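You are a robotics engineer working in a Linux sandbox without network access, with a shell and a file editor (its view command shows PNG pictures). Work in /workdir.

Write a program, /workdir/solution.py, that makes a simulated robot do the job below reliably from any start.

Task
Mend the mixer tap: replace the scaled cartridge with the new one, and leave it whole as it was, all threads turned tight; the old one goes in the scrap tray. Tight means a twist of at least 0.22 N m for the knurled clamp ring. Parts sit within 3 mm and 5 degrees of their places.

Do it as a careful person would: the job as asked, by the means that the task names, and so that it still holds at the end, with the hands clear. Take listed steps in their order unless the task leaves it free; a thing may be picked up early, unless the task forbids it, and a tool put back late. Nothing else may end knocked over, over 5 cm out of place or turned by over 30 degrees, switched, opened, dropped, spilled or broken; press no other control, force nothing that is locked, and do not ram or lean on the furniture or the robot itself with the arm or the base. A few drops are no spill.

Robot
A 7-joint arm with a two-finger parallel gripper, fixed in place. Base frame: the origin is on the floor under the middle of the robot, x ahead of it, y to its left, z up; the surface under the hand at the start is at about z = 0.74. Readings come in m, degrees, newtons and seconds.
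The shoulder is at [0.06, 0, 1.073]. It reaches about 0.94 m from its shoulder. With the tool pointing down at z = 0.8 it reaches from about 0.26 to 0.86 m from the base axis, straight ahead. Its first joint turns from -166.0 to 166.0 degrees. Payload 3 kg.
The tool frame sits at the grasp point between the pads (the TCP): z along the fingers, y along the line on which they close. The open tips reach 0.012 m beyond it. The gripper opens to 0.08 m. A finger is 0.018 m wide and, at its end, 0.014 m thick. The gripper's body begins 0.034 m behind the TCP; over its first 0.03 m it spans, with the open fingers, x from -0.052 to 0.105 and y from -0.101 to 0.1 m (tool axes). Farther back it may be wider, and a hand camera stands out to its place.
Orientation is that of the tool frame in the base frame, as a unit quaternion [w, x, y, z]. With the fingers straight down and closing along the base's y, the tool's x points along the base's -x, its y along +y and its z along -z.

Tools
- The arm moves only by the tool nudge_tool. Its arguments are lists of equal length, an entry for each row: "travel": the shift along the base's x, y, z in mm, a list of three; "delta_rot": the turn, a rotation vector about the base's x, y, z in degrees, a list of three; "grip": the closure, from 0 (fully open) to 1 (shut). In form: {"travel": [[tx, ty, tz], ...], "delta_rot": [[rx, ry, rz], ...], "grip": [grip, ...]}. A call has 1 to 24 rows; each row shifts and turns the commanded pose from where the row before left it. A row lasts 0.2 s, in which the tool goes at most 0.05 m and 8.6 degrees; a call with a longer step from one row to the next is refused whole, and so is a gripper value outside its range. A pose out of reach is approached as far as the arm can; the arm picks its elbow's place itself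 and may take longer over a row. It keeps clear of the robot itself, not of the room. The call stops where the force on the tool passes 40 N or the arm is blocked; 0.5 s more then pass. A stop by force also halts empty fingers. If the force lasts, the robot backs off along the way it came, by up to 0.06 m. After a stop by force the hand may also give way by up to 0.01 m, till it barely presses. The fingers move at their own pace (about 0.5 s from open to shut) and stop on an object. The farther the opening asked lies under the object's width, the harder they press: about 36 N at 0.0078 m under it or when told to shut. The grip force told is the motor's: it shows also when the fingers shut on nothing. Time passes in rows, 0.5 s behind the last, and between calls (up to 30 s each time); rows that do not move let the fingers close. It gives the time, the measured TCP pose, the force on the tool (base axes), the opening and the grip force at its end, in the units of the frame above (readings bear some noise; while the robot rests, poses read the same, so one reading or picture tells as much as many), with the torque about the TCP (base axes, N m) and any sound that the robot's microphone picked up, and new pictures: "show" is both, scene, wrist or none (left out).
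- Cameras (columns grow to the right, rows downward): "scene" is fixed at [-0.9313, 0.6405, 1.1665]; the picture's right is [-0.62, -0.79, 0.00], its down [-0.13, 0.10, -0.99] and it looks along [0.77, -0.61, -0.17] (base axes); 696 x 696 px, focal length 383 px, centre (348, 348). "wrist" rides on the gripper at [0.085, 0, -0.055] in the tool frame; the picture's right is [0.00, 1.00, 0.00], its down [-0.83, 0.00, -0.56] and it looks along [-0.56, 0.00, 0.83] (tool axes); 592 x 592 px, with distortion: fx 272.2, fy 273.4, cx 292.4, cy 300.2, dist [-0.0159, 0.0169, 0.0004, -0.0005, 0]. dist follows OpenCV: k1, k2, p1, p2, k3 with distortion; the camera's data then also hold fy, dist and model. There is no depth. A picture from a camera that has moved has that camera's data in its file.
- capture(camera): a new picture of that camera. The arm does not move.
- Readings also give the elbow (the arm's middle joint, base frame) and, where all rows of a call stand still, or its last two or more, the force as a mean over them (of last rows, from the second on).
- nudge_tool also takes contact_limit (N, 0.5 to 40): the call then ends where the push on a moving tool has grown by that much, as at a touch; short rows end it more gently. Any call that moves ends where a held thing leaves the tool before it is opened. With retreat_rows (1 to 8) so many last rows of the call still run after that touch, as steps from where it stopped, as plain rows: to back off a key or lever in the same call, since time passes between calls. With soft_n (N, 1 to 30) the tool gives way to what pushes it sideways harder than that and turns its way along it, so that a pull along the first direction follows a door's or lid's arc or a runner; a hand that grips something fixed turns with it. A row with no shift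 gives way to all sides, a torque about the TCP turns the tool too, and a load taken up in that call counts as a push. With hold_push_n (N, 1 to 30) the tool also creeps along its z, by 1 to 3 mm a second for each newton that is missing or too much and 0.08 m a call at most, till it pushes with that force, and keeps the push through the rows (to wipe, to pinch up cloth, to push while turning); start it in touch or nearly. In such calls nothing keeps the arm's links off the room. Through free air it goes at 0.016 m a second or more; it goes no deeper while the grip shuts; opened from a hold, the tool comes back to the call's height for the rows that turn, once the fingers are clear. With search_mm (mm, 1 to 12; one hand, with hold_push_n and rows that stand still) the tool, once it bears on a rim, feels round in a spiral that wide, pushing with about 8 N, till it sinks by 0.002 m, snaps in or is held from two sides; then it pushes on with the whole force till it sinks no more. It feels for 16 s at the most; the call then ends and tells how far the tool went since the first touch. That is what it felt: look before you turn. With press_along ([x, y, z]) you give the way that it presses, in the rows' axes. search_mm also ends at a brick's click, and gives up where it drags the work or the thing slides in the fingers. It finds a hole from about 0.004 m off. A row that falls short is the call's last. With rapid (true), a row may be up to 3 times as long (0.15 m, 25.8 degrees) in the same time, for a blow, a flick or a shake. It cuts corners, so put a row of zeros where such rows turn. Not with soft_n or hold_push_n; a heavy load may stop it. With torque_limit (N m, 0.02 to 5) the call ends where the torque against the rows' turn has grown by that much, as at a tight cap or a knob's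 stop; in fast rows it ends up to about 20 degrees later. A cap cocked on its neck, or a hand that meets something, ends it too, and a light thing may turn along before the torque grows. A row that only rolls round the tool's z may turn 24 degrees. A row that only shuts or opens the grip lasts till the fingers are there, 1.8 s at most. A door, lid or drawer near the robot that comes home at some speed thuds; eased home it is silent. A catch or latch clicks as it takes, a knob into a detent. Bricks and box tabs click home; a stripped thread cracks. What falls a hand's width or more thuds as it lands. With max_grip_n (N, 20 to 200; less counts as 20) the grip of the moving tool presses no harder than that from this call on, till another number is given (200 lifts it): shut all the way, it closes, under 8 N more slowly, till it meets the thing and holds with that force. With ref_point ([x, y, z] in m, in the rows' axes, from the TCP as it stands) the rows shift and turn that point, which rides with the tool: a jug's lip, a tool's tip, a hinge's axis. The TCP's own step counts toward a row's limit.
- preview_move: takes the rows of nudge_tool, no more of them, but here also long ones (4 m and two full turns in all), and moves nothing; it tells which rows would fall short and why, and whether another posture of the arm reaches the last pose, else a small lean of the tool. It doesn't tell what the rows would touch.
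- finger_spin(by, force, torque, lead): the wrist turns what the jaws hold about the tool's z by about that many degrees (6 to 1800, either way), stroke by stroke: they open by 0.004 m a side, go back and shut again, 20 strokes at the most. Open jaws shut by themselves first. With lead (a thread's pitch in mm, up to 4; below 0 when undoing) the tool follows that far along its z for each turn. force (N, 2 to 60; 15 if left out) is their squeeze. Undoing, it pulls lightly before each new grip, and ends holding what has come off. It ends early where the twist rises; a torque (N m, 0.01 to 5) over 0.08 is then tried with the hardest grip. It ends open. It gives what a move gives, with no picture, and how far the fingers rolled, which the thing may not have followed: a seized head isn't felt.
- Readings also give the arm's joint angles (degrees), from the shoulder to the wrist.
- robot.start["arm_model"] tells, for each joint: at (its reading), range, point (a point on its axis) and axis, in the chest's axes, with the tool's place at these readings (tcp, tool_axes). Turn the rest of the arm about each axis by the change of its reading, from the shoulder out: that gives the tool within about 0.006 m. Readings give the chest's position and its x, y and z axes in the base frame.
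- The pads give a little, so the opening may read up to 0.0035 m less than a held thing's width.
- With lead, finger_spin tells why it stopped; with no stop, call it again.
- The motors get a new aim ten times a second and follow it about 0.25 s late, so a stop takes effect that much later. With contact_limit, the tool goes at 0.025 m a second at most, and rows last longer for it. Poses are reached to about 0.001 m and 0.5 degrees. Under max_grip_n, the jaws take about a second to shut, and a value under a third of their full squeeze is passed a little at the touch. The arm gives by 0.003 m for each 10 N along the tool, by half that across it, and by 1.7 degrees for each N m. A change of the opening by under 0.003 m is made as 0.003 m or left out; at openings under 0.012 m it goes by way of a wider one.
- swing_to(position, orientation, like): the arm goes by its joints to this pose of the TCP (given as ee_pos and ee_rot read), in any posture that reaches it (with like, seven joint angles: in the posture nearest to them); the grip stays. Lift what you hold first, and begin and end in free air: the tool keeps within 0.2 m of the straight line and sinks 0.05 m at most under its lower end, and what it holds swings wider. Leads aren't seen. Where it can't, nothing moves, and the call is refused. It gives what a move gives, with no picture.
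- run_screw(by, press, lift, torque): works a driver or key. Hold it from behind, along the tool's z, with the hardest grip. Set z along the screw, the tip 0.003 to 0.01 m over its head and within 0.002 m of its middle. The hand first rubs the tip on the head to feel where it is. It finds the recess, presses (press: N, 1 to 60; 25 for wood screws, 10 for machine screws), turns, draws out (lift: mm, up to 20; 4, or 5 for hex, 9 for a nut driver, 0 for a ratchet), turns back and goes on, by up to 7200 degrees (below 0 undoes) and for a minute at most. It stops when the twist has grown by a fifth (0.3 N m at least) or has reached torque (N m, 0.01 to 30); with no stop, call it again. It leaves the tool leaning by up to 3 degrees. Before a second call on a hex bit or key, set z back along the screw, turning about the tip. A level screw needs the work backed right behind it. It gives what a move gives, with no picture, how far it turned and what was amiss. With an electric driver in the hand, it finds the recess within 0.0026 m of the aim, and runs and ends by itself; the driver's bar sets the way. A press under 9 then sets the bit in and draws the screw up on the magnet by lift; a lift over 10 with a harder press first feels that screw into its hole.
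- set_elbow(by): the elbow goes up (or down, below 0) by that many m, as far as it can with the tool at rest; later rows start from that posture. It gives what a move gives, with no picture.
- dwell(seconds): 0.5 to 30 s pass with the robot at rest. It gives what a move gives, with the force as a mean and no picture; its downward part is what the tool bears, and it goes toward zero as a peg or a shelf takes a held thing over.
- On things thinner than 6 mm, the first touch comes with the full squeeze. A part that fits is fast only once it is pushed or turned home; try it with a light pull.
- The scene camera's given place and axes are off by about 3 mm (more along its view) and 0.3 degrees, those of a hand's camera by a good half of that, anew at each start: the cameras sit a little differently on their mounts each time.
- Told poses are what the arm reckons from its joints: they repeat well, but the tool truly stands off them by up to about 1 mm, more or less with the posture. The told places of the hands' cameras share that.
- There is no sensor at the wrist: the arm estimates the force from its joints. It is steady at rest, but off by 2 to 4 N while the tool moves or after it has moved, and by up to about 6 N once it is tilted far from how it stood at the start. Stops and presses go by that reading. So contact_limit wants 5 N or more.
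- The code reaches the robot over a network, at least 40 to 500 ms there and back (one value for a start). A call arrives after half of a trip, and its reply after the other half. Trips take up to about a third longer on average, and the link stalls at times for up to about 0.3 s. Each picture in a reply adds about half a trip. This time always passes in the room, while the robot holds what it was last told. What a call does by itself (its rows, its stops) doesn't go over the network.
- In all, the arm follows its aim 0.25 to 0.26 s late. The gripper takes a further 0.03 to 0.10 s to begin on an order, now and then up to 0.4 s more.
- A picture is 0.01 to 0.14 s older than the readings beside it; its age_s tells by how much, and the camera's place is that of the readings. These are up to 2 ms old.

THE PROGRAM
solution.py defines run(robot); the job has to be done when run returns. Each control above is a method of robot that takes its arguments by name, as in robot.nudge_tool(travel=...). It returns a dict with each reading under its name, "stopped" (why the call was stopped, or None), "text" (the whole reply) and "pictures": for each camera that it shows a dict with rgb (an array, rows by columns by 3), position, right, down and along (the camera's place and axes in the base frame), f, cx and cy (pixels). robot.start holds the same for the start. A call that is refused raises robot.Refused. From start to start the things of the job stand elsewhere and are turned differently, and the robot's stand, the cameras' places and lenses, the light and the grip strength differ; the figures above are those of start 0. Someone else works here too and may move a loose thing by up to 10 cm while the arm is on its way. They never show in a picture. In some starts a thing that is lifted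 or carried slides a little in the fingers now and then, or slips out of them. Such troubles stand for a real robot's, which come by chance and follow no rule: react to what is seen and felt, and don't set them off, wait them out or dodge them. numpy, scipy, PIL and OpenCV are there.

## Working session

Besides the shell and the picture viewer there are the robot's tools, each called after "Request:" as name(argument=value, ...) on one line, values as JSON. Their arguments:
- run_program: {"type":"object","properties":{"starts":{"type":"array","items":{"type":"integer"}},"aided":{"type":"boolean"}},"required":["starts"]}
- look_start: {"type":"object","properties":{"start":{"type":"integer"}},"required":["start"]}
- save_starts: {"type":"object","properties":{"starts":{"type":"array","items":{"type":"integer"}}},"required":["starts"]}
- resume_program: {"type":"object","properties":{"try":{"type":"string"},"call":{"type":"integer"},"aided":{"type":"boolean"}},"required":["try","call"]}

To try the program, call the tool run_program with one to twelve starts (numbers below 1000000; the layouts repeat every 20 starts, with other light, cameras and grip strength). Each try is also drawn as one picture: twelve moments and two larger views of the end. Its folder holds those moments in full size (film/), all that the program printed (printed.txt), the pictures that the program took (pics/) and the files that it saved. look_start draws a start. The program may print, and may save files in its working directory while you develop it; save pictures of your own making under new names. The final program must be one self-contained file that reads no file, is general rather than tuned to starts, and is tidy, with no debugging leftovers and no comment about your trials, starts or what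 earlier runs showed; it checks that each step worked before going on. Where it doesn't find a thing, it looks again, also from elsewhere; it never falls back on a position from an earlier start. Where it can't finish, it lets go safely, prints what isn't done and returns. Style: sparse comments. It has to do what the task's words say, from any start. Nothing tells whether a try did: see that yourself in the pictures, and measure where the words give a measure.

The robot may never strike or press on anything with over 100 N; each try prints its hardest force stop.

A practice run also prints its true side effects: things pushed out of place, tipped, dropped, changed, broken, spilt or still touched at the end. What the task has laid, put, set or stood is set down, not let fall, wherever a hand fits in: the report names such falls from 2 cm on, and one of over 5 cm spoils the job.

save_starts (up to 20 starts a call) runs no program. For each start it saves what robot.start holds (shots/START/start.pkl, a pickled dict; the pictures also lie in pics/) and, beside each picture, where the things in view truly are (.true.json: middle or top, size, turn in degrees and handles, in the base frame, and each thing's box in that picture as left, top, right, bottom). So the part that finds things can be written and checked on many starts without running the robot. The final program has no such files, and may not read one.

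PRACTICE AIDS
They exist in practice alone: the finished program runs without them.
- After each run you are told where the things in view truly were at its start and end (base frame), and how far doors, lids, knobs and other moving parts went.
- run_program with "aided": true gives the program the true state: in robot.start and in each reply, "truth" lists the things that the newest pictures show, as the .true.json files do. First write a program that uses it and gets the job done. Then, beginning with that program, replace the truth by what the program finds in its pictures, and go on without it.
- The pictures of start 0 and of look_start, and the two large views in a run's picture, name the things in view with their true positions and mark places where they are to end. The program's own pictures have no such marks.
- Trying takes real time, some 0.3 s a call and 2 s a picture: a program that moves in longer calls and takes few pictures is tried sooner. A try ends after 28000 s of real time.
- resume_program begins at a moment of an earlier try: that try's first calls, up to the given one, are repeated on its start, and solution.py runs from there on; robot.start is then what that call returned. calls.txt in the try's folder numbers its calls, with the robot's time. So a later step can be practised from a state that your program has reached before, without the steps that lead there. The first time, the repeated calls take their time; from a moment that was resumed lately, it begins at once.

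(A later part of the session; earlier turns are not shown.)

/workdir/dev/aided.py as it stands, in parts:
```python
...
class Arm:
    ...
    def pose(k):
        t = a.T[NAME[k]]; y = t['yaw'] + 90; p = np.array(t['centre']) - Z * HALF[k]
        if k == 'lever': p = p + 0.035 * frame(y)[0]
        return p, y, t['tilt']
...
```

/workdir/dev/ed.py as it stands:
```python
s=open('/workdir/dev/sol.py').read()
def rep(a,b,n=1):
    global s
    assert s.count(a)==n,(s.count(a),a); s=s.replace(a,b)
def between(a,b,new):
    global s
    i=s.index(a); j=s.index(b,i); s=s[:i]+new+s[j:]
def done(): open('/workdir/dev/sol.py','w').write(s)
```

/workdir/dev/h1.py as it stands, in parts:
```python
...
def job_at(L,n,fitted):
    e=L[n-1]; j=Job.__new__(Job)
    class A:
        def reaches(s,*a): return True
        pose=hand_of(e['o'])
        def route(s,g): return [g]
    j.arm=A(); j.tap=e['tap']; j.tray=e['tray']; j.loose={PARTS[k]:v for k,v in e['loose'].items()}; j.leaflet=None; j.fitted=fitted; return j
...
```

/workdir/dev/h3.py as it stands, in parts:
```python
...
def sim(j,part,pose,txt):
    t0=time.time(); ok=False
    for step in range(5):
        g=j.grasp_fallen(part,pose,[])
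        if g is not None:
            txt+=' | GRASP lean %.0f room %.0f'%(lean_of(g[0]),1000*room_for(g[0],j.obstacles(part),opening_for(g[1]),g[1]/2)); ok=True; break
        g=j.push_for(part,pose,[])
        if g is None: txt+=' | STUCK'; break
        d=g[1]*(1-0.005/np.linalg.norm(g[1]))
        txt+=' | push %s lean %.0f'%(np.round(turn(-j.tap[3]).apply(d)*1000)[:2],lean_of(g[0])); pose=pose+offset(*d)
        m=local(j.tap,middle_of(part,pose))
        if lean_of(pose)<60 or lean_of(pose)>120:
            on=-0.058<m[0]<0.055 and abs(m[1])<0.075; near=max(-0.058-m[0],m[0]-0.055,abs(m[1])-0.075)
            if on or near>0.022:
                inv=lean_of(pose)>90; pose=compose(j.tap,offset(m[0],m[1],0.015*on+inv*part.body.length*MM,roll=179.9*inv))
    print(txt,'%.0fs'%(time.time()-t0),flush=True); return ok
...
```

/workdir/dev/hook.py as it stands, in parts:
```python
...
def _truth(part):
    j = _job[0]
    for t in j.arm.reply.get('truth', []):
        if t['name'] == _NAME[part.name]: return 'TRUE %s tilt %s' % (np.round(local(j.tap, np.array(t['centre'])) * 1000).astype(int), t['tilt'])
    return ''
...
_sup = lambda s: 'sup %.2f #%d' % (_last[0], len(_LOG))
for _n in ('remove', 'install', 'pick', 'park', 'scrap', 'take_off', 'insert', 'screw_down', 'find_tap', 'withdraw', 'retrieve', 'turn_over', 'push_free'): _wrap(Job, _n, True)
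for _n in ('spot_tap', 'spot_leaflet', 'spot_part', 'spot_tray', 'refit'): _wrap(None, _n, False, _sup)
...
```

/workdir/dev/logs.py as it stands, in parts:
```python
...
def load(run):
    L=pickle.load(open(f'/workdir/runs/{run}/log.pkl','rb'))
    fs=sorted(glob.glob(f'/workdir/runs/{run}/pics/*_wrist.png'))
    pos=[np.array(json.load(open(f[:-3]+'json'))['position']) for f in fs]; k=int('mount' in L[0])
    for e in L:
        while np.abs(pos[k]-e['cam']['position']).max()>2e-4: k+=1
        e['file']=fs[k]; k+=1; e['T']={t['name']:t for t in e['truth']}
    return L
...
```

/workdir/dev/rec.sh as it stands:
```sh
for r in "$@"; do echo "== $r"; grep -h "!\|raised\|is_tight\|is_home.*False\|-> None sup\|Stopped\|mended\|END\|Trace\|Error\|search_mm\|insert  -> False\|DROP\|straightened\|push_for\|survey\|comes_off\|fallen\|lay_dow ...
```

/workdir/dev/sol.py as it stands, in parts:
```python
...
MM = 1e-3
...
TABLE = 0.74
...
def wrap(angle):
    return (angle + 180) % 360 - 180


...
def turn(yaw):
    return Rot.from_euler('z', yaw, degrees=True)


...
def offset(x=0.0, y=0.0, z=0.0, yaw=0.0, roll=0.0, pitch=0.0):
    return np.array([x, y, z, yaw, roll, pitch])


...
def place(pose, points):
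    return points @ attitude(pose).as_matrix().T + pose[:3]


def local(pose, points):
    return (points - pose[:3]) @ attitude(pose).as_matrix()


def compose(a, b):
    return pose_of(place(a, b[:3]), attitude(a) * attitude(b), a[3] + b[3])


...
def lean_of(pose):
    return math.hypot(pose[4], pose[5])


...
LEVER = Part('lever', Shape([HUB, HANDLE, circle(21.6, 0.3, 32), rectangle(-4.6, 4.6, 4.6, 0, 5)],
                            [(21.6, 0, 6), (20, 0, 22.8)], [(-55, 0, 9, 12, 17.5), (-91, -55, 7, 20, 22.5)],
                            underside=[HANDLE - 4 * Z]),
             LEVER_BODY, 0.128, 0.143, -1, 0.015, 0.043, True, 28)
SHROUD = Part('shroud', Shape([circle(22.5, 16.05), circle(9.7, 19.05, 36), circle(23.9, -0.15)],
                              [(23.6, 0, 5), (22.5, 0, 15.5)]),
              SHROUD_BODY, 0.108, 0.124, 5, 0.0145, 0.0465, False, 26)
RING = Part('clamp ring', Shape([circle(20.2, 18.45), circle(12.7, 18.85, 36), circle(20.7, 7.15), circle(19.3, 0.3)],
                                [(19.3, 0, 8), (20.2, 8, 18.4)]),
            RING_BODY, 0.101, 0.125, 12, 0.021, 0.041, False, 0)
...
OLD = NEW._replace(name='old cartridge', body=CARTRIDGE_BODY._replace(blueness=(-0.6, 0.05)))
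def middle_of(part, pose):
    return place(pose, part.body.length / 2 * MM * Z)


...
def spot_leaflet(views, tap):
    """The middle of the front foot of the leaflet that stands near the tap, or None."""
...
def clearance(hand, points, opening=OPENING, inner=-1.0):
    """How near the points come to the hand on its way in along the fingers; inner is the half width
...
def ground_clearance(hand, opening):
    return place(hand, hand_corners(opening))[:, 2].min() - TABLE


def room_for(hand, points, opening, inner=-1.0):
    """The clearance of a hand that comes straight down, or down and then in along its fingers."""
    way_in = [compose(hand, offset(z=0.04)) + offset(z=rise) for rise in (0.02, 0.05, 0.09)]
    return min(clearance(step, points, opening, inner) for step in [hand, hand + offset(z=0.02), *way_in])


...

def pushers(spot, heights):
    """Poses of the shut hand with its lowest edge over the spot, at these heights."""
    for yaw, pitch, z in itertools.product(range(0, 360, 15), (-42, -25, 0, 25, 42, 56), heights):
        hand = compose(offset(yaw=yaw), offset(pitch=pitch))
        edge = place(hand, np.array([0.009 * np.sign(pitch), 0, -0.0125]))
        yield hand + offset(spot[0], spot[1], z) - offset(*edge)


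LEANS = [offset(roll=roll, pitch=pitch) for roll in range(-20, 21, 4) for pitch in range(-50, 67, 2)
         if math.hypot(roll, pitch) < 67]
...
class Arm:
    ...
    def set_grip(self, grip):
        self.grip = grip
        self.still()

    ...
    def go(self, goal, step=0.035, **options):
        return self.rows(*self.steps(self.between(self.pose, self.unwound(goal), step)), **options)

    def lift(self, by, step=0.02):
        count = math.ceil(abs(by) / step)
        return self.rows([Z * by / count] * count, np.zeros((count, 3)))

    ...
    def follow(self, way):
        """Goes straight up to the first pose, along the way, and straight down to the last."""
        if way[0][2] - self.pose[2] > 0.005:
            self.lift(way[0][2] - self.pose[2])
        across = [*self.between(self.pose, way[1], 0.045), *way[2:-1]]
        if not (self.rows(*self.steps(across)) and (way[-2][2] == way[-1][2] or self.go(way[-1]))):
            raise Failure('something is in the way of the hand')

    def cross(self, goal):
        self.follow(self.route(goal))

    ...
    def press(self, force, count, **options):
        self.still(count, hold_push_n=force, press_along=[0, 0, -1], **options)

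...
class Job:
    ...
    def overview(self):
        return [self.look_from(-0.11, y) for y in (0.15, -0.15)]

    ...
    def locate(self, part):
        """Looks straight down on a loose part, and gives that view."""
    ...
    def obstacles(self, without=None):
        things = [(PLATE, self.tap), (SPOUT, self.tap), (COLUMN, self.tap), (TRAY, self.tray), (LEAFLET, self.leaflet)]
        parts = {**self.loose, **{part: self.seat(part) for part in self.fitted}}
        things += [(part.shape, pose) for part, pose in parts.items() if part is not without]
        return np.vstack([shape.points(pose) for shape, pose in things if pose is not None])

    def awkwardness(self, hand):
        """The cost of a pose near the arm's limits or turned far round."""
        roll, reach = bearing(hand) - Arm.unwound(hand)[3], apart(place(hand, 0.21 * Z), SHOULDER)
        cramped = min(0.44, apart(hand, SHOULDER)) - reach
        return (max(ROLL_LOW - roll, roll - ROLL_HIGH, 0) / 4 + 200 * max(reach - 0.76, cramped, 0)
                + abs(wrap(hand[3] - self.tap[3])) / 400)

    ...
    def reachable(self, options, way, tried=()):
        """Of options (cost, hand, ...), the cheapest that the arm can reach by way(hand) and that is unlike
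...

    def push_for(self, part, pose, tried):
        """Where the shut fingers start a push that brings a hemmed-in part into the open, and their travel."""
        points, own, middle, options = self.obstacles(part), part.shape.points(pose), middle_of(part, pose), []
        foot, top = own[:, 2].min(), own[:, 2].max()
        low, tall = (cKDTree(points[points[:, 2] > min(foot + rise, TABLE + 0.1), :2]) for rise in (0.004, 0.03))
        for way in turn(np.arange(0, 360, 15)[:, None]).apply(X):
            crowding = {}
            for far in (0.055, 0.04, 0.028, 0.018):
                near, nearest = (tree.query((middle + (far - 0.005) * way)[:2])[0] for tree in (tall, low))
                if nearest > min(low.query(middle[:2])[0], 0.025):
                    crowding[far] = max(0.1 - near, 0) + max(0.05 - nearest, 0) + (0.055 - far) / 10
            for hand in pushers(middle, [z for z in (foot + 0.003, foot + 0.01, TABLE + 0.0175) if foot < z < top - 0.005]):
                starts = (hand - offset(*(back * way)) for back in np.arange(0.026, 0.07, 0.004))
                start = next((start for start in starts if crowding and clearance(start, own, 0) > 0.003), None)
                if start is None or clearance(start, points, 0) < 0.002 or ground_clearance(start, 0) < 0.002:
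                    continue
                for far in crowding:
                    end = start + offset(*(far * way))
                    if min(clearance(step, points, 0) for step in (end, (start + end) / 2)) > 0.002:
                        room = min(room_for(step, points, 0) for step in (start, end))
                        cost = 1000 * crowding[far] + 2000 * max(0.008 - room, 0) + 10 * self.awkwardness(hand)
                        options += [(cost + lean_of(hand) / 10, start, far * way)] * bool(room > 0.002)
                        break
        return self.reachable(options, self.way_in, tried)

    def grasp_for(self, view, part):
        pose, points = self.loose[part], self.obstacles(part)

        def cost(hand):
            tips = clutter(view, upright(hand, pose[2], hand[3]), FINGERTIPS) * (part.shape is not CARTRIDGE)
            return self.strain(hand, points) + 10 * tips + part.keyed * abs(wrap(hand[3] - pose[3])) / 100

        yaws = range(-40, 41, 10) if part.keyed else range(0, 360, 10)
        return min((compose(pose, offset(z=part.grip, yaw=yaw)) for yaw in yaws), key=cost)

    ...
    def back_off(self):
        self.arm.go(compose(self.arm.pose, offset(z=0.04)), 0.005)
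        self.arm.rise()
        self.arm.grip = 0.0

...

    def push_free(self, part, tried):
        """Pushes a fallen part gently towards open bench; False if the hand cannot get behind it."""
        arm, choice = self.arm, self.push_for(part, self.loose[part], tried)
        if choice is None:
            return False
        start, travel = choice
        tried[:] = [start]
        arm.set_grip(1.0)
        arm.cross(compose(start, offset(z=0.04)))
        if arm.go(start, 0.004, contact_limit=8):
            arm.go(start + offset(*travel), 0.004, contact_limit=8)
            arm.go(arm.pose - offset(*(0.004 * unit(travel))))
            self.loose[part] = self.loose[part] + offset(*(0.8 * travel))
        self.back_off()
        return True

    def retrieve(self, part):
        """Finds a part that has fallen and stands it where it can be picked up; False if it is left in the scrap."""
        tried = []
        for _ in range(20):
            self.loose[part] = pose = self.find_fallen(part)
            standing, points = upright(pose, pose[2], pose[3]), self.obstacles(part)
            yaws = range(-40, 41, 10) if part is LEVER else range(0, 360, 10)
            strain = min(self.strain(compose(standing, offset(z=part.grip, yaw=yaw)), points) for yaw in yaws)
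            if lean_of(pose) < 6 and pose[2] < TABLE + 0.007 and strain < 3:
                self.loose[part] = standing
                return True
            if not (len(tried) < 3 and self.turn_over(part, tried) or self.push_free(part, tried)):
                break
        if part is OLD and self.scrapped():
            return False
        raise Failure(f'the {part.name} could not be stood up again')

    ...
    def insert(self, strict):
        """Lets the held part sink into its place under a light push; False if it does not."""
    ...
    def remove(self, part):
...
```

```bash
cd /workdir; cat > /tmp/e.py <<'EOF'
import sys; sys.path.insert(0,'dev')
from ed import *
between("    def push_for(self, part, pose, tried):","    def grasp_for(self, view, part):",'''    def drag_for(self, part, pose, tried):
        """Where the shut fingers bear on a hemmed-in part to drag it into the open, and their travel."""
        points, own, middle, options = self.obstacles(part), part.shape.points(pose), middle_of(part, pose), []
        foot, top = own[:, 2].min(), own[np.linalg.norm(own - middle, axis=1) < 0.03, 2].max()
        low, tall = (cKDTree(points[points[:, 2] > min(foot + rise, TABLE + 0.1), :2]) for rise in (0.004, 0.03))
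        for way, shift in itertools.product(turn(np.arange(0, 360, 20)[:, None]).apply(X), (0, 0.011)):
            if min(low.query((middle + far * way)[:2])[0] for far in (0.015, 0.05)) < min(low.query(middle[:2])[0], 0.026):
                continue
            near, nearest = (tree.query((middle + 0.05 * way)[:2])[0] for tree in (tall, low))
            crowding = max(0.1 - near, 0) + max(0.05 - nearest, 0) + shift
            for hand in touches(np.r_[(middle + shift * way)[:2], top - 0.006]):
                if clearance(hand, points, 0) > 0.002 and ground_clearance(hand, 0) > 0.004:
                    room = min(room_for(step, points, 0) for step in (hand, hand + offset(*(0.05 * way))))
                    cost = 1000 * crowding + 3000 * max(0.01 - room, 0) + 10 * self.awkwardness(hand)
                    options += [(cost + lean_of(hand) / 10, hand, 0.05 * way)] * bool(room > 0.002)
        return self.reachable(options, self.way_in, tried)

''')
between("def pushers(spot, heights):","LEANS = [offset(",'''def touches(spot):
    """Poses of the shut hand with its lowest edge at the spot."""
    for yaw, pitch in itertools.product(range(0, 360, 15), (-42, -25, 0, 25, 42, 56)):
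        hand = compose(offset(yaw=yaw), offset(pitch=pitch))
        yield hand + offset(*(spot - place(hand, np.array([0.009 * np.sign(pitch), 0, -0.0125]))))


''')
between("    def push_free(self, part, tried):","    def retrieve(self, part):",'''    def drag_free(self, part, tried):
        """Drags a fallen part gently towards open bench; False if the hand cannot get at it."""
        arm, choice = self.arm, self.drag_for(part, self.loose[part], tried)
        if choice is None:
            return False
        hand, travel = choice
        tried[:] = [hand]
        arm.set_grip(1.0)
        arm.cross(compose(hand, offset(z=0.04)))
        arm.go(hand + offset(z=0.012), 0.004, contact_limit=8)
        if not arm.go(hand + offset(z=-0.018), 0.002, contact_limit=6):
            arm.go(arm.pose + offset(*travel), 0.003, hold_push_n=5, press_along=[0, 0, -1])
            self.loose[part] = self.loose[part] + offset(*(0.6 * travel))
        arm.lift(0.01)
        self.back_off()
        return True

''')
rep("self.push_free(part, tried)","self.drag_free(part, tried)")
done()
EOF
python3 /tmp/e.py; sed -i 's/push_for/drag_for/; s/push_free/drag_free/' dev/hook.py dev/rec.sh dev/h3.py; (OMP_NUM_THREADS=1 python3 dev/h3.py a & OMP_NUM_THREADS=1 python3 dev/h3.py b; wait); tail -12 runs/026_start5/calls.txt | cut -c1-150; tail -8 runs/026_start22/calls.txt | cut -c1-150
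```

```text
22 | push [-19.  41.] lean 25 | GRASP lean 8 room 19 9s
5a | push [-19. -41.] lean 25 | GRASP lean 18 room 8 9s
5b | push [-32. -32.] lean 42 | GRASP lean 33 room 12 9s
119 275.6 s nudge_tool
120 276.4 s nudge_tool
121 279.6 s nudge_tool
122 280.3 s nudge_tool
123 283.6 s nudge_tool
124 284.3 s nudge_tool
125 287.5 s nudge_tool
126 288.4 s nudge_tool
127 297.6 s nudge_tool
128 298.4 s nudge_tool
129 306.0 s nudge_tool
130 306.7 s nudge_tool
78 175.9 s nudge_tool
79 179.5 s nudge_tool
80 180.4 s nudge_tool
81 192.3 s nudge_tool
82 193.2 s nudge_tool
83 194.2 s nudge_tool
84 205.1 s nudge_tool
85 206.1 s nudge_tool
```

```bash
cd /workdir; cat > dev/mkres.py <<'EOF'
"""usage: mkres.py RUN N FITTED BODYFILE  -> solution.py that restores the job from log entry N"""
import sys,pickle,numpy as np
run,n,fitted,body=sys.argv[1:5]
e=pickle.load(open(f'/workdir/runs/{run}/log.pkl','rb'))[int(n)-1]
K={'lever':'LEVER','shroud':'SHROUD','clamp ring':'RING','old cartridge':'OLD','new cartridge':'NEW'}
A=lambda v:'np.array(%r)'%np.array(v).tolist()
s=open('/workdir/dev/sol.py').read()+open('/workdir/dev/hook.py').read()
s+=f'''
def _run0(robot):
    j=Job(robot); j.arm.mount={A(e['mount'])}; j.tap={A(e['tap'])}; j.tray={A(e['tray'])}; j.fitted=[{fitted}]
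    j.loose={{{', '.join(K[k]+': '+A(v) for k,v in e['loose'].items())}}}
    j.first_views=j.overview(); j.leaflet=spot_leaflet(j.first_views,j.tap)
'''+''.join('    '+l for l in open(body))
open('/workdir/solution.py','w').write(s)
EOF
cat > /tmp/body.py <<'EOF'
j.retrieve(SHROUD)
for part in (SHROUD, LEVER, RING):
    if part is RING: j.remove(RING)
    for pitch in (0, 42):
        j.locate(part); print('BEFORE', pitch, _truth(part)); pose=j.loose[part]
        way=turn(j.tap[3]).apply(Y)*0.05*(1 if pitch else -1); top=pose[2]+part.body.length*MM
        hand=[h for h in touches(np.r_[pose[:2], top-0.006]) if abs(lean_of(h)-pitch)<1 and abs(wrap(h[3]-j.tap[3]-90))<=8][-1]
        j.drag_for=lambda *a: (hand, way)
        j.drag_free(part, []); j.locate(part); print('AFTER', _truth(part))
EOF
python3 dev/mkres.py 026_start22 33 OLD,RING /tmp/body.py; python3 -c "import solution"
```

```text
(no output)
```

Request:
resume_program(try="026_start22", call=83, aided=true)

```text
start 22: the program ran to its end; ended at 402 s after 71 calls; force stops 0; side effects: none; picture: runs/027_start22/film.png
truly, at the start (base frame, m): new cartridge middle [0.434, 0.491, 0.778], turned -156.0 degrees; mixer shroud middle [0.617, 0.355, 0.858], turned -45.0 degrees; mixer lever middle [0.592, 0.33, 0.883], turned -45.0 degrees; scrap tray top [0.777, 0.141, 0.744], turned -14.0 degrees
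truly, at the end (base frame, m): new cartridge middle [0.434, 0.491, 0.778], turned -156.0 degrees; knurled clamp ring middle [0.617, 0.355, 0.85], turned -45.0 degrees; mixer shroud middle [0.536, 0.339, 0.762], turned -40.0 degrees; mixer lever middle [0.543, 0.17, 0.755], turned -96.0 degrees; scaled cartridge middle [0.616, 0.354, 0.845], turned -45.0 degrees; scrap tray top [0.777, 0.141, 0.744], turned -14.0 degrees; spare parts tray middle [0.407, 0.497, 0.745], turned -64.0 degrees; yellow pyjama top middle [0.332, 0.833, 0.775], its own corners (two of the hem, then the upper outer ends) [[0.28, 0.783, 0.742], [0.32, 0.825, 0.741], [0.424, 0.798, 0.744], [0.243, 0.832, 0.741]], the middle of its top edge [0.416, 0.888, 0.742], 19% lying open
```

```bash
cd /workdir; cut -c1-220 runs/027_start22/printed.txt | head -60
```

```text
 200.7 spot_leaflet [616.4 355.2 740.5 y45.4 0.0 0.0] -> [673.1 495.0 740.0 y35.2 0.0 0.0] sup 0.00 #2
 200.7 retrieve shroud
 228.5  survey shroud at [-270  365   15] -> [-287  347   17] lean 105 sup 0.31 #8 TRUE [-68  46  22] tilt 36
 258.5  survey shroud at [  0   0 125] -> False sup 0.00 #12 TRUE [-68  46  22] tilt 36
 288.7  survey shroud at [-275 -310   15] -> [-285 -274   18] lean 85 sup 0.23 #16 TRUE [-68  46  22] tilt 36
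 315.2  survey shroud at [-270  335   15] -> [-288  319   21] lean 104 sup 0.32 #20 TRUE [-68  46  22] tilt 36
 347.0  survey shroud at [-275 -280   15] -> False sup 0.00 #24 TRUE [-68  46  22] tilt 36
 373.2  survey shroud at [-288  319   21] -> [-290  329   37] lean 76 sup 0.31 #28 TRUE [-68  46  22] tilt 36
 402.2  survey shroud at [-287  347   17] -> [-295  357   36] lean 106 sup 0.32 #32 TRUE [-68  46  22] tilt 36
 402.2 retrieve raised Failure('the shroud was not found') w 0.0797
Traceback (most recent call last):
  File "solution.py", line 1542, in run
    try: _run0(robot)
         ~~~~~^^^^^^^
  File "solution.py", line 1551, in _run0
    j.retrieve(SHROUD)
    ~~~~~~~~~~^^^^^^^^
  File "solution.py", line 1489, in w
    try: r = f(*a, **k)
             ~^^^^^^^^^
  File "solution.py", line 1218, in retrieve
    self.loose[part] = pose = self.find_fallen(part)
                              ~~~~~~~~~~~~~~~~^^^^^^
  File "solution.py", line 875, in find_fallen
    raise Failure(f'the {part.name} was not found')
<run_path>.Failure: the shroud was not found
END t=402 pics=32
                                                                                                                                                                                                                            
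```

```bash
cd /workdir; sed -i '1i j.loose[SHROUD]=np.array([.5403,.3427,.7544,-0.8,25.4,-25.6])' /tmp/body.py; python3 dev/mkres.py 026_start22 33 OLD,RING /tmp/body.py; python3 -c "import solution"
```

```text
(no output)
```

Request:
resume_program(try="026_start22", call=83, aided=true)

```text
start 22: the program ran to its end; ended at 446 s after 106 calls; force stops 1, the hardest at 73 N; side effects: bt old is still touched; picture: runs/028_start22/film.png
truly, at the start (base frame, m): new cartridge middle [0.434, 0.491, 0.778], turned -156.0 degrees; mixer shroud middle [0.617, 0.355, 0.858], turned -45.0 degrees; mixer lever middle [0.592, 0.33, 0.883], turned -45.0 degrees; scrap tray top [0.777, 0.141, 0.744], turned -14.0 degrees
truly, at the end (base frame, m): knurled clamp ring middle [0.617, 0.355, 0.85], turned -45.0 degrees; mixer lever middle [0.565, 0.251, 0.755], turned -114.0 degrees; scaled cartridge middle [0.616, 0.354, 0.845], turned -45.0 degrees; scrap tray top [0.777, 0.141, 0.744], turned -14.0 degrees; mixer tap body middle [0.598, 0.336, 0.794], turned -45.0 degrees; scrap tray middle [0.777, 0.141, 0.755], turned -14.0 degrees; spare parts tray middle [0.407, 0.497, 0.745], turned -64.0 degrees; mixer tap leaflet middle [0.746, 0.551, 0.873], turned -55.0 degrees
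```

```bash
cd /workdir; cut -c1-200 runs/028_start22/printed.txt | grep -v "measure_held\|on_tap\|twist\|spot_part" | head -90
```

```text
 202.3 spot_leaflet [616.4 355.2 740.5 y45.4 0.0 0.0] -> [673.3 494.7 740.0 y35.2 0.0 0.0] sup 0.00 #2
 202.3 retrieve shroud
 222.2  survey shroud at [-68  46  22] -> [-68  46  22] lean 36 sup 0.65 #6 TRUE [-68  46  22] tilt 36
 222.2  turn_over shroud list0
 235.3   grasp_fallen shroud [540.4 342.8 754.5 y-0.8 25.2 -25.5] list0 -> None 
 235.3  turn_over  -> False 
 235.3  drag_free shroud list0
 235.3   drag_for shroud [540.4 342.8 754.5 y-0.8 25.2 -25.5] list0 -> ([538.9 337.4 789.9 y330.0 -12.5 -21.7] [-0.04698463  0.01710101  0.        ]) 
 251.0   ! stopped in row 9: the force on the tool changed by as much as was aske None  [538.7 337.6 788.1 y-30.0 -12.5 -21.6] [-0.3, -0.3, -1.0]
 260.5  drag_free  -> True 
 276.6  survey shroud at [-80  73  22] -> [-86  48  10] lean 1 sup 0.76 #11 TRUE [-86  48   9] tilt 0
 276.6  turn_over shroud list1
 288.8   grasp_fallen shroud [522.0 327.4 740.5 y0.1 -1.0 -0.7] list1 -> None 
 288.8  turn_over  -> False 
 288.8  drag_free shroud list1
 288.8   drag_for shroud [522.0 327.4 740.5 y0.1 -1.0 -0.7] list1 -> ([524.4 326.1 768.9 y150.0 -12.5 -21.7] [-0.03830222  0.03213938  0.        ]) 
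 303.9   ! stopped in row 6: the force on the tool changed by as much as was aske None  [524.3 326.1 773.2 y150.0 -12.4 -21.7] [0.2, -0.9, 0.0]
 313.6  drag_free  -> True 
 335.5  survey shroud at [-88  78  10] -> [-89  99   9] lean 1 sup 0.74 #16 TRUE [-89  98   9] tilt 0
 335.5 retrieve  -> True 
BEFORE 0 TRUE [-89  98   9] tilt 0
 347.7 drag_free shroud list0
 358.5  ! stopped in row 5: the force on the tool changed by as much as was aske None  [483.3 361.0 770.9 y135.2 0.1 0.1] [-0.7, -1.5, 0.1]
 368.1 drag_free  -> True 
AFTER TRUE [-86  59   9] tilt 0
BEFORE 42 TRUE [-86  59   9] tilt 0
 374.6 drag_free shroud list0
 387.0  ! stopped in row 6: the force on the tool changed by as much as was aske None  [512.4 338.2 773.5 y135.1 -29.7 -29.6] [0.5, -0.1, 0.3]
 397.2 drag_free  -> True 
AFTER TRUE [-84 108   9] tilt 0
BEFORE 0 TRUE [-183  -78   15] tilt 0
 408.7 drag_free lever list0
 427.2 drag_free  -> True 
AFTER TRUE [-110  -37   15] tilt 0
BEFORE 42 TRUE [-110  -37   15] tilt 0
 437.1 drag_free lever list0
 445.6  ! stopped in row 5: the force on the tool passed its limit at 73 N (the  None  [579.8 259.5 845.9 y131.7 -24.5 -31.7] [2.2, -1.1, -1.0]
 445.6 drag_free raised Failure('something is in the way of the hand') w 0.0
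Traceback (most recent call last):
  File "solution.py", line 1542, in run
    try: _run0(robot)
         ~~~~~^^^^^^^
  File "solution.py", line 1560, in _run0
    j.drag_free(part, []); j.locate(part); print('AFTER', _truth(part))
    ~~~~~~~~~~~^^^^^^^^^^
  File "solution.py", line 1489, in w
    try: r = f(*a, **k)
             ~^^^^^^^^^
  File "solution.py", line 1205, in drag_free
    arm.cross(compose(hand, offset(z=0.04)))
    ~~~~~~~~~^^^^^^^^^^^^^^^^^^^^^^^^^^^^^^^
  File "solution.py", line 729, in cross
    self.follow(self.route(goal))
    ~~~~~~~~~~~^^^^^^^^^^^^^^^^^^
  File "solution.py", line 1525, in _follow
    return _follow0(self, way)
  File "solution.py", line 726, in follow
    raise Failure('something is in the way of the hand')
<run_path>.Failure: something is in the way of the hand
END t=446 pics=25
                                                                                                                                                                                                        
```

```bash
cd /workdir; cat > /tmp/e.py <<'EOF'
import sys; sys.path.insert(0,'dev')
from ed import *
rep("""            arm.go(arm.pose + offset(*travel), 0.003, hold_push_n=5, press_along=[0, 0, -1])
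""","""            arm.press(5, 4)
            arm.go(arm.pose + offset(*travel), 0.003, hold_push_n=5, press_along=[0, 0, -1])
""")
rep("or self.go(way[-1]))):","or self.go(way[-1], 0.02))):")
done()
EOF
python3 /tmp/e.py
cat > dev/h4.py <<'EOF'
from h3 import *
L=load('026_start22'); k=int(sys.argv[1]); rng=np.random.default_rng(k); t0=time.time()
FIT={LEVER:[OLD,RING,SHROUD],SHROUD:[OLD,RING],RING:[OLD],OLD:[]}
while time.time()-t0<520:
    part=[SHROUD,SHROUD,RING,LEVER,OLD][rng.integers(5)]; j=job_at(L,33,FIT[part]); j.loose={}
    x,y=rng.uniform(-0.125,0.06),rng.uniform(-0.07,0.07); on=-0.058<x<0.055
    lean=[0,179.9,90][rng.choice(3,p=[.4,.3,.3] if part is not OLD else [.2,0,.8])]
    pose=compose(compose(offset(yaw=rng.uniform(0,360)),offset(roll=lean)),offset(z=-part.body.length/2*MM))
    pose=compose(j.tap,pose+offset(x,y,0.015*on-part.shape.points(pose)[:,2].min()))
    own=local(j.tap,part.shape.points(pose)); a,b,c=own.T
    if (np.hypot(a,b)<0.029).any() or ((a>-0.059)&(abs(b)<0.075)&(c<0.0145)).any() or ((a>-0.11)&(a<0)&(abs(b)<0.015)&(c>0.046)).any(): continue
    sim(j,part,pose,'%-13s %4.0f %4.0f lean %3.0f'%(part.name,1000*x,1000*y,lean))
EOF
(OMP_NUM_THREADS=1 python3 dev/h4.py 1 > /tmp/o1 & OMP_NUM_THREADS=1 python3 dev/h4.py 2 > /tmp/o2; wait); cat /tmp/o1 /tmp/o2 | wc -l; cat /tmp/o1 /tmp/o2 | grep "push\|STUCK" | sort
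```

```text
294
clamp ring     -80   -1 lean 180 | STUCK 3s
clamp ring     -81   29 lean   0 | push [-19.  41.] lean 42 | GRASP lean 28 room 18 6s
clamp ring     -83  -47 lean   0 | push [-12. -43.] lean 42 | GRASP lean 3 room 20 7s
clamp ring     -88  -30 lean 180 | push [-12. -43.] lean 42 | GRASP lean 33 room 13 6s
clamp ring     -90   24 lean 180 | push [-19.  41.] lean 56 | GRASP lean 33 room 22 6s
clamp ring     -91   39 lean  90 | push [-19.  41.] lean 42 | GRASP lean 57 room 13 5s
clamp ring     -92  -30 lean   0 | push [-12. -43.] lean 42 | GRASP lean 8 room 12 6s
lever           43  -32 lean  90 | push [ 32. -32.] lean 56 | GRASP lean 7 room 8 8s
lever          -15  -62 lean  90 | push [-12. -43.] lean 42 | GRASP lean 15 room 18 7s
lever          -38   49 lean  90 | push [-4. 45.] lean 42 | GRASP lean 20 room 18 7s
lever          -57   51 lean  90 | push [-4. 45.] lean 25 | GRASP lean 43 room 7 7s
lever          -84    9 lean   0 | STUCK 4s
lever          -90    5 lean 180 | STUCK 5s
lever          -98  -39 lean   0 | push [-12. -43.] lean 42 | GRASP lean 8 room 18 8s
lever         -111   -2 lean   0 | push [-45.   4.] lean 42 | GRASP lean 18 room 11 9s
lever         -118  -11 lean  90 | push [-45.   4.] lean 0 | GRASP lean 23 room 12 6s
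old cartridge  -53  -23 lean  90 | push [  4. -45.] lean 56 | GRASP lean 8 room 8 4s
old cartridge  -82   15 lean  90 | push [-19.  41.] lean 56 | GRASP lean 28 room 10 3s
old cartridge  -82   48 lean  90 | push [-19.  41.] lean 25 | GRASP lean 2 room 19 4s
old cartridge  -86  -51 lean  90 | push [-12. -43.] lean 25 | GRASP lean 37 room 7 4s
old cartridge  -98   51 lean  90 | push [-4. 45.] lean 25 | GRASP lean 2 room 19 5s
shroud         -41  -41 lean  90 | push [-12. -43.] lean 25 | GRASP lean 47 room 12 8s
shroud         -53   22 lean   0 | push [-4. 45.] lean 56 | GRASP lean 8 room 8 11s
shroud         -54   25 lean   0 | push [-4. 45.] lean 56 | GRASP lean 8 room 8 11s
shroud         -76   30 lean  90 | push [-32.  32.] lean 42 | GRASP lean 27 room 5 5s
shroud         -84   31 lean  90 | push [-19.  41.] lean 56 | GRASP lean 38 room 29 6s
shroud         -87  -30 lean   0 | push [-12. -43.] lean 42 | GRASP lean 13 room 13 6s
shroud         -90  -22 lean 180 | push [-12. -43.] lean 42 | GRASP lean 33 room 13 7s
shroud         -91  -38 lean   0 | push [-12. -43.] lean 42 | GRASP lean 8 room 16 6s
shroud         -92  -15 lean   0 | STUCK 4s
shroud         -94  -20 lean   0 | push [-12. -43.] lean 42 | GRASP lean 28 room 17 6s
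shroud         -94  -26 lean 180 | push [-12. -43.] lean 42 | GRASP lean 33 room 19 7s
```

```bash
cd /workdir; cat > /tmp/e.py <<'EOF'
import sys; sys.path.insert(0,'dev')
from ed import *
rep("""        for way, shift in itertools.product(turn(np.arange(0, 360, 20)[:, None]).apply(X), (0, 0.011)):
            if min(low.query((middle + far * way)[:2])[0] for far in (0.015, 0.05)) < min(low.query(middle[:2])[0], 0.026):
                continue
            near, nearest = (tree.query((middle + 0.05 * way)[:2])[0] for tree in (tall, low))
            crowding = max(0.1 - near, 0) + max(0.05 - nearest, 0) + shift
""","""        for way, shift in itertools.product(turn(np.arange(0, 360, 20)[:, None]).apply(X), (0, 0.009, 0.016)):
            track = (middle + np.outer((0, 0.025, 0.05), way))[:, :2]
            low_gaps, tall_gaps = low.query(track)[0], tall.query(track)[0]
            if low_gaps.min() < min(low_gaps[0] - 0.003, 0.026):
                continue
            crowding = max(0.1 - tall_gaps[-1], 0) + max(0.05 - low_gaps[-1], 0) + shift
""")
rep("(-42, -25, 0, 25, 42, 56)","(-42, -25, 0, 25, 42, 53, 62)")
done()
EOF
python3 /tmp/e.py
cat > dev/h5.py <<'EOF'
from h3 import *
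L=load('026_start22'); FIT={LEVER:[OLD,RING,SHROUD],SHROUD:[OLD,RING],RING:[OLD],OLD:[]}
for part,x,y,lean in [(RING,-80,-1,179.9),(LEVER,-84,9,0),(SHROUD,-92,-15,0),(SHROUD,-84,0,179.9),(SHROUD,-84,8,0),(SHROUD,-100,0,0)]:
    j=job_at(L,33,FIT[part]); j.loose={}
    pose=compose(compose(offset(yaw=20),offset(roll=lean)),offset(z=-part.body.length/2*MM))
    pose=compose(j.tap,pose+offset(x*MM,y*MM,-part.shape.points(pose)[:,2].min()))
    sim(j,part,pose,'%-13s %4.0f %4.0f lean %3.0f'%(part.name,x,y,lean))
EOF
OMP_NUM_THREADS=1 python3 dev/h5.py; for r in 0 1 9 12 24 28 31 33 34; do echo "== $r"; grep -h "DROP\|left the tool\|grasp_fallen.*None\|push_for\|could not\|OUT OF REACH\|blocked\|turn_over.*False\|spot_part.*None\|is_home.*False\|insert  -> False" runs/026_start$r/printed.txt | cut -c1-150; done
```

```text
clamp ring     -80   -1 lean 180 | STUCK 3s
lever          -84    9 lean   0 | push [-19.  41.] lean 62 | GRASP lean 28 room 11 7s
shroud         -92  -15 lean   0 | push [-12. -43.] lean 53 | GRASP lean 33 room 16 8s
shroud         -84    0 lean 180 | STUCK 3s
shroud         -84    8 lean   0 | STUCK 3s
shroud        -100    0 lean   0 | GRASP lean 52 room 4 2s
== 0
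  94.0   DROP shroud [-45.  21. 174.]
 212.2   DROP clamp ring [-46. -55. 159.]
 431.6   ! stopped in row 6: the held thing left the tool; the commanded pose is  None  [670.2 83.5 828.0 y41.6 0.0 -0.4] [1.4, 3.3, 0.9]
== 1
  65.7   DROP lever [  1.  -0. 187.]
 114.0   DROP shroud [-191.  125.   50.]
 294.5   DROP clamp ring [-67. -16. 150.]
 409.1   DROP old cartridge [  0.  -0. 178.]
 431.8   ! stopped in row 2: the held thing left the tool; the commanded pose is  None  [282.7 686.0 917.1 y89.6 -0.2 0.0] [0.0, 0.8, -0.8]
 489.9   DROP new cartridge [ -3.  -0. 173.]
 533.0  is_home new cartridge -> False 
 569.2   DROP clamp ring [  1.  -0. 181.]
== 9
 104.2   DROP shroud [-110.   71.  104.]
 404.3   DROP clamp ring [ -0.   0. 187.]
 467.7   DROP old cartridge [ -25. -136.  186.]
 498.6   ! None None OUT OF REACH [861.3 57.1 936.2 y124.8 0.3 0.1] [-0.1, 0.6, -0.5]
 731.7   DROP clamp ring [-30.  22. 180.]
== 12
 106.8   DROP shroud [-163. -107.   69.]
 412.7   DROP clamp ring [-49. -60. 147.]
 616.0   DROP old cartridge [ -17. -103.  187.]
 850.2   DROP new cartridge [-22. 157. 129.]
1071.0   DROP clamp ring [ -69. -108.  118.]
== 24
  98.5   DROP shroud [-191. -124.   49.]
 260.1   DROP old cartridge [ -71. -230.  187.]
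 503.4   DROP new cartridge [ -0.   0. 183.]
 893.1   DROP shroud [-57. -36. 155.]
== 28
  60.4   ! stopped in row 1: the held thing left the tool; the commanded pose is  None  [651.5 178.5 906.0 y44.9 0.0 0.3] [-1.2, -0.3, 0.4]
 691.7   DROP shroud [-45.  28. 179.]
 847.1   ! stopped in row 2: the held thing left the tool; the commanded pose is  None  [652.2 177.8 919.0 y45.0 0.0 -0.0] [-0.6, 1.5, -1.4]
 866.6   ! None None OUT OF REACH [199.0 227.6 936.8 y-30.3 -0.1 -0.3] [-2.1, 0.5, -1.4]
 868.6   ! None None OUT OF REACH [200.2 226.6 937.0 y-27.5 -0.1 -0.3] [-2.4, 0.7, -0.6]
1001.6   spot_part old cartridge [500.0 29.0 740.7 y-0.0 0.0 0.0] 0.1400 -> None sup 0.37 #107
1116.6   DROP new cartridge [ -2.  -0. 174.]
1174.4   DROP clamp ring [-30. -19. 180.]
== 31
 112.2   DROP shroud [ -0.  -2. 176.]
 235.5   DROP clamp ring [-100. -119.  125.]
 484.6   DROP new cartridge [ -1.   1. 185.]
 712.0   DROP clamp ring [ -1.   0. 167.]
 858.7   DROP shroud [ -1.   0. 146.]
== 33
 211.6   DROP old cartridge [ -36. -122.  187.]
 291.4    ! None None OUT OF REACH [279.2 318.3 884.4 y-46.1 -11.7 -16.9] [0.8, -2.7, 0.1]
 292.7   ! None None OUT OF REACH [279.2 318.4 884.8 y-46.1 -11.7 -16.9] [0.9, -2.1, 0.3]
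 293.5   ! None None OUT OF REACH [279.1 318.4 884.8 y-46.1 -11.7 -16.9] [1.0, -2.1, 0.3]
 462.5    push_for old cartridge [267.7 352.7 759.6 y-1.1 74.6 55.0] list3 -> ([237.8 325.4 761.0 y60.0 0.0 0.0] [0.055 0.    0.   ]) 
 564.3    ! None None OUT OF REACH [328.2 275.6 775.3 y134.6 -39.7 -40.3] [1.3, -4.6, 0.1]
== 34
  58.3   DROP lever [-99.  92. 103.]
 127.6    ! stopped in row 7: the held thing left the tool; the commanded pose is  None  [559.4 196.9 799.5 y-0.1 5.8 -30.9] [-1.6, -0.5, -1.1]
 268.7   DROP shroud [-105.  -50.  114.]
 514.7   DROP clamp ring [-139.  -92.   91.]
 660.9   ! stopped in row 6: the held thing left the tool; the commanded pose is  None  [563.9 292.8 864.4 y104.0 0.5 0.1] [-1.6, 0.6, 0.1]
1045.3   DROP shroud [ -0.   0. 173.]
```

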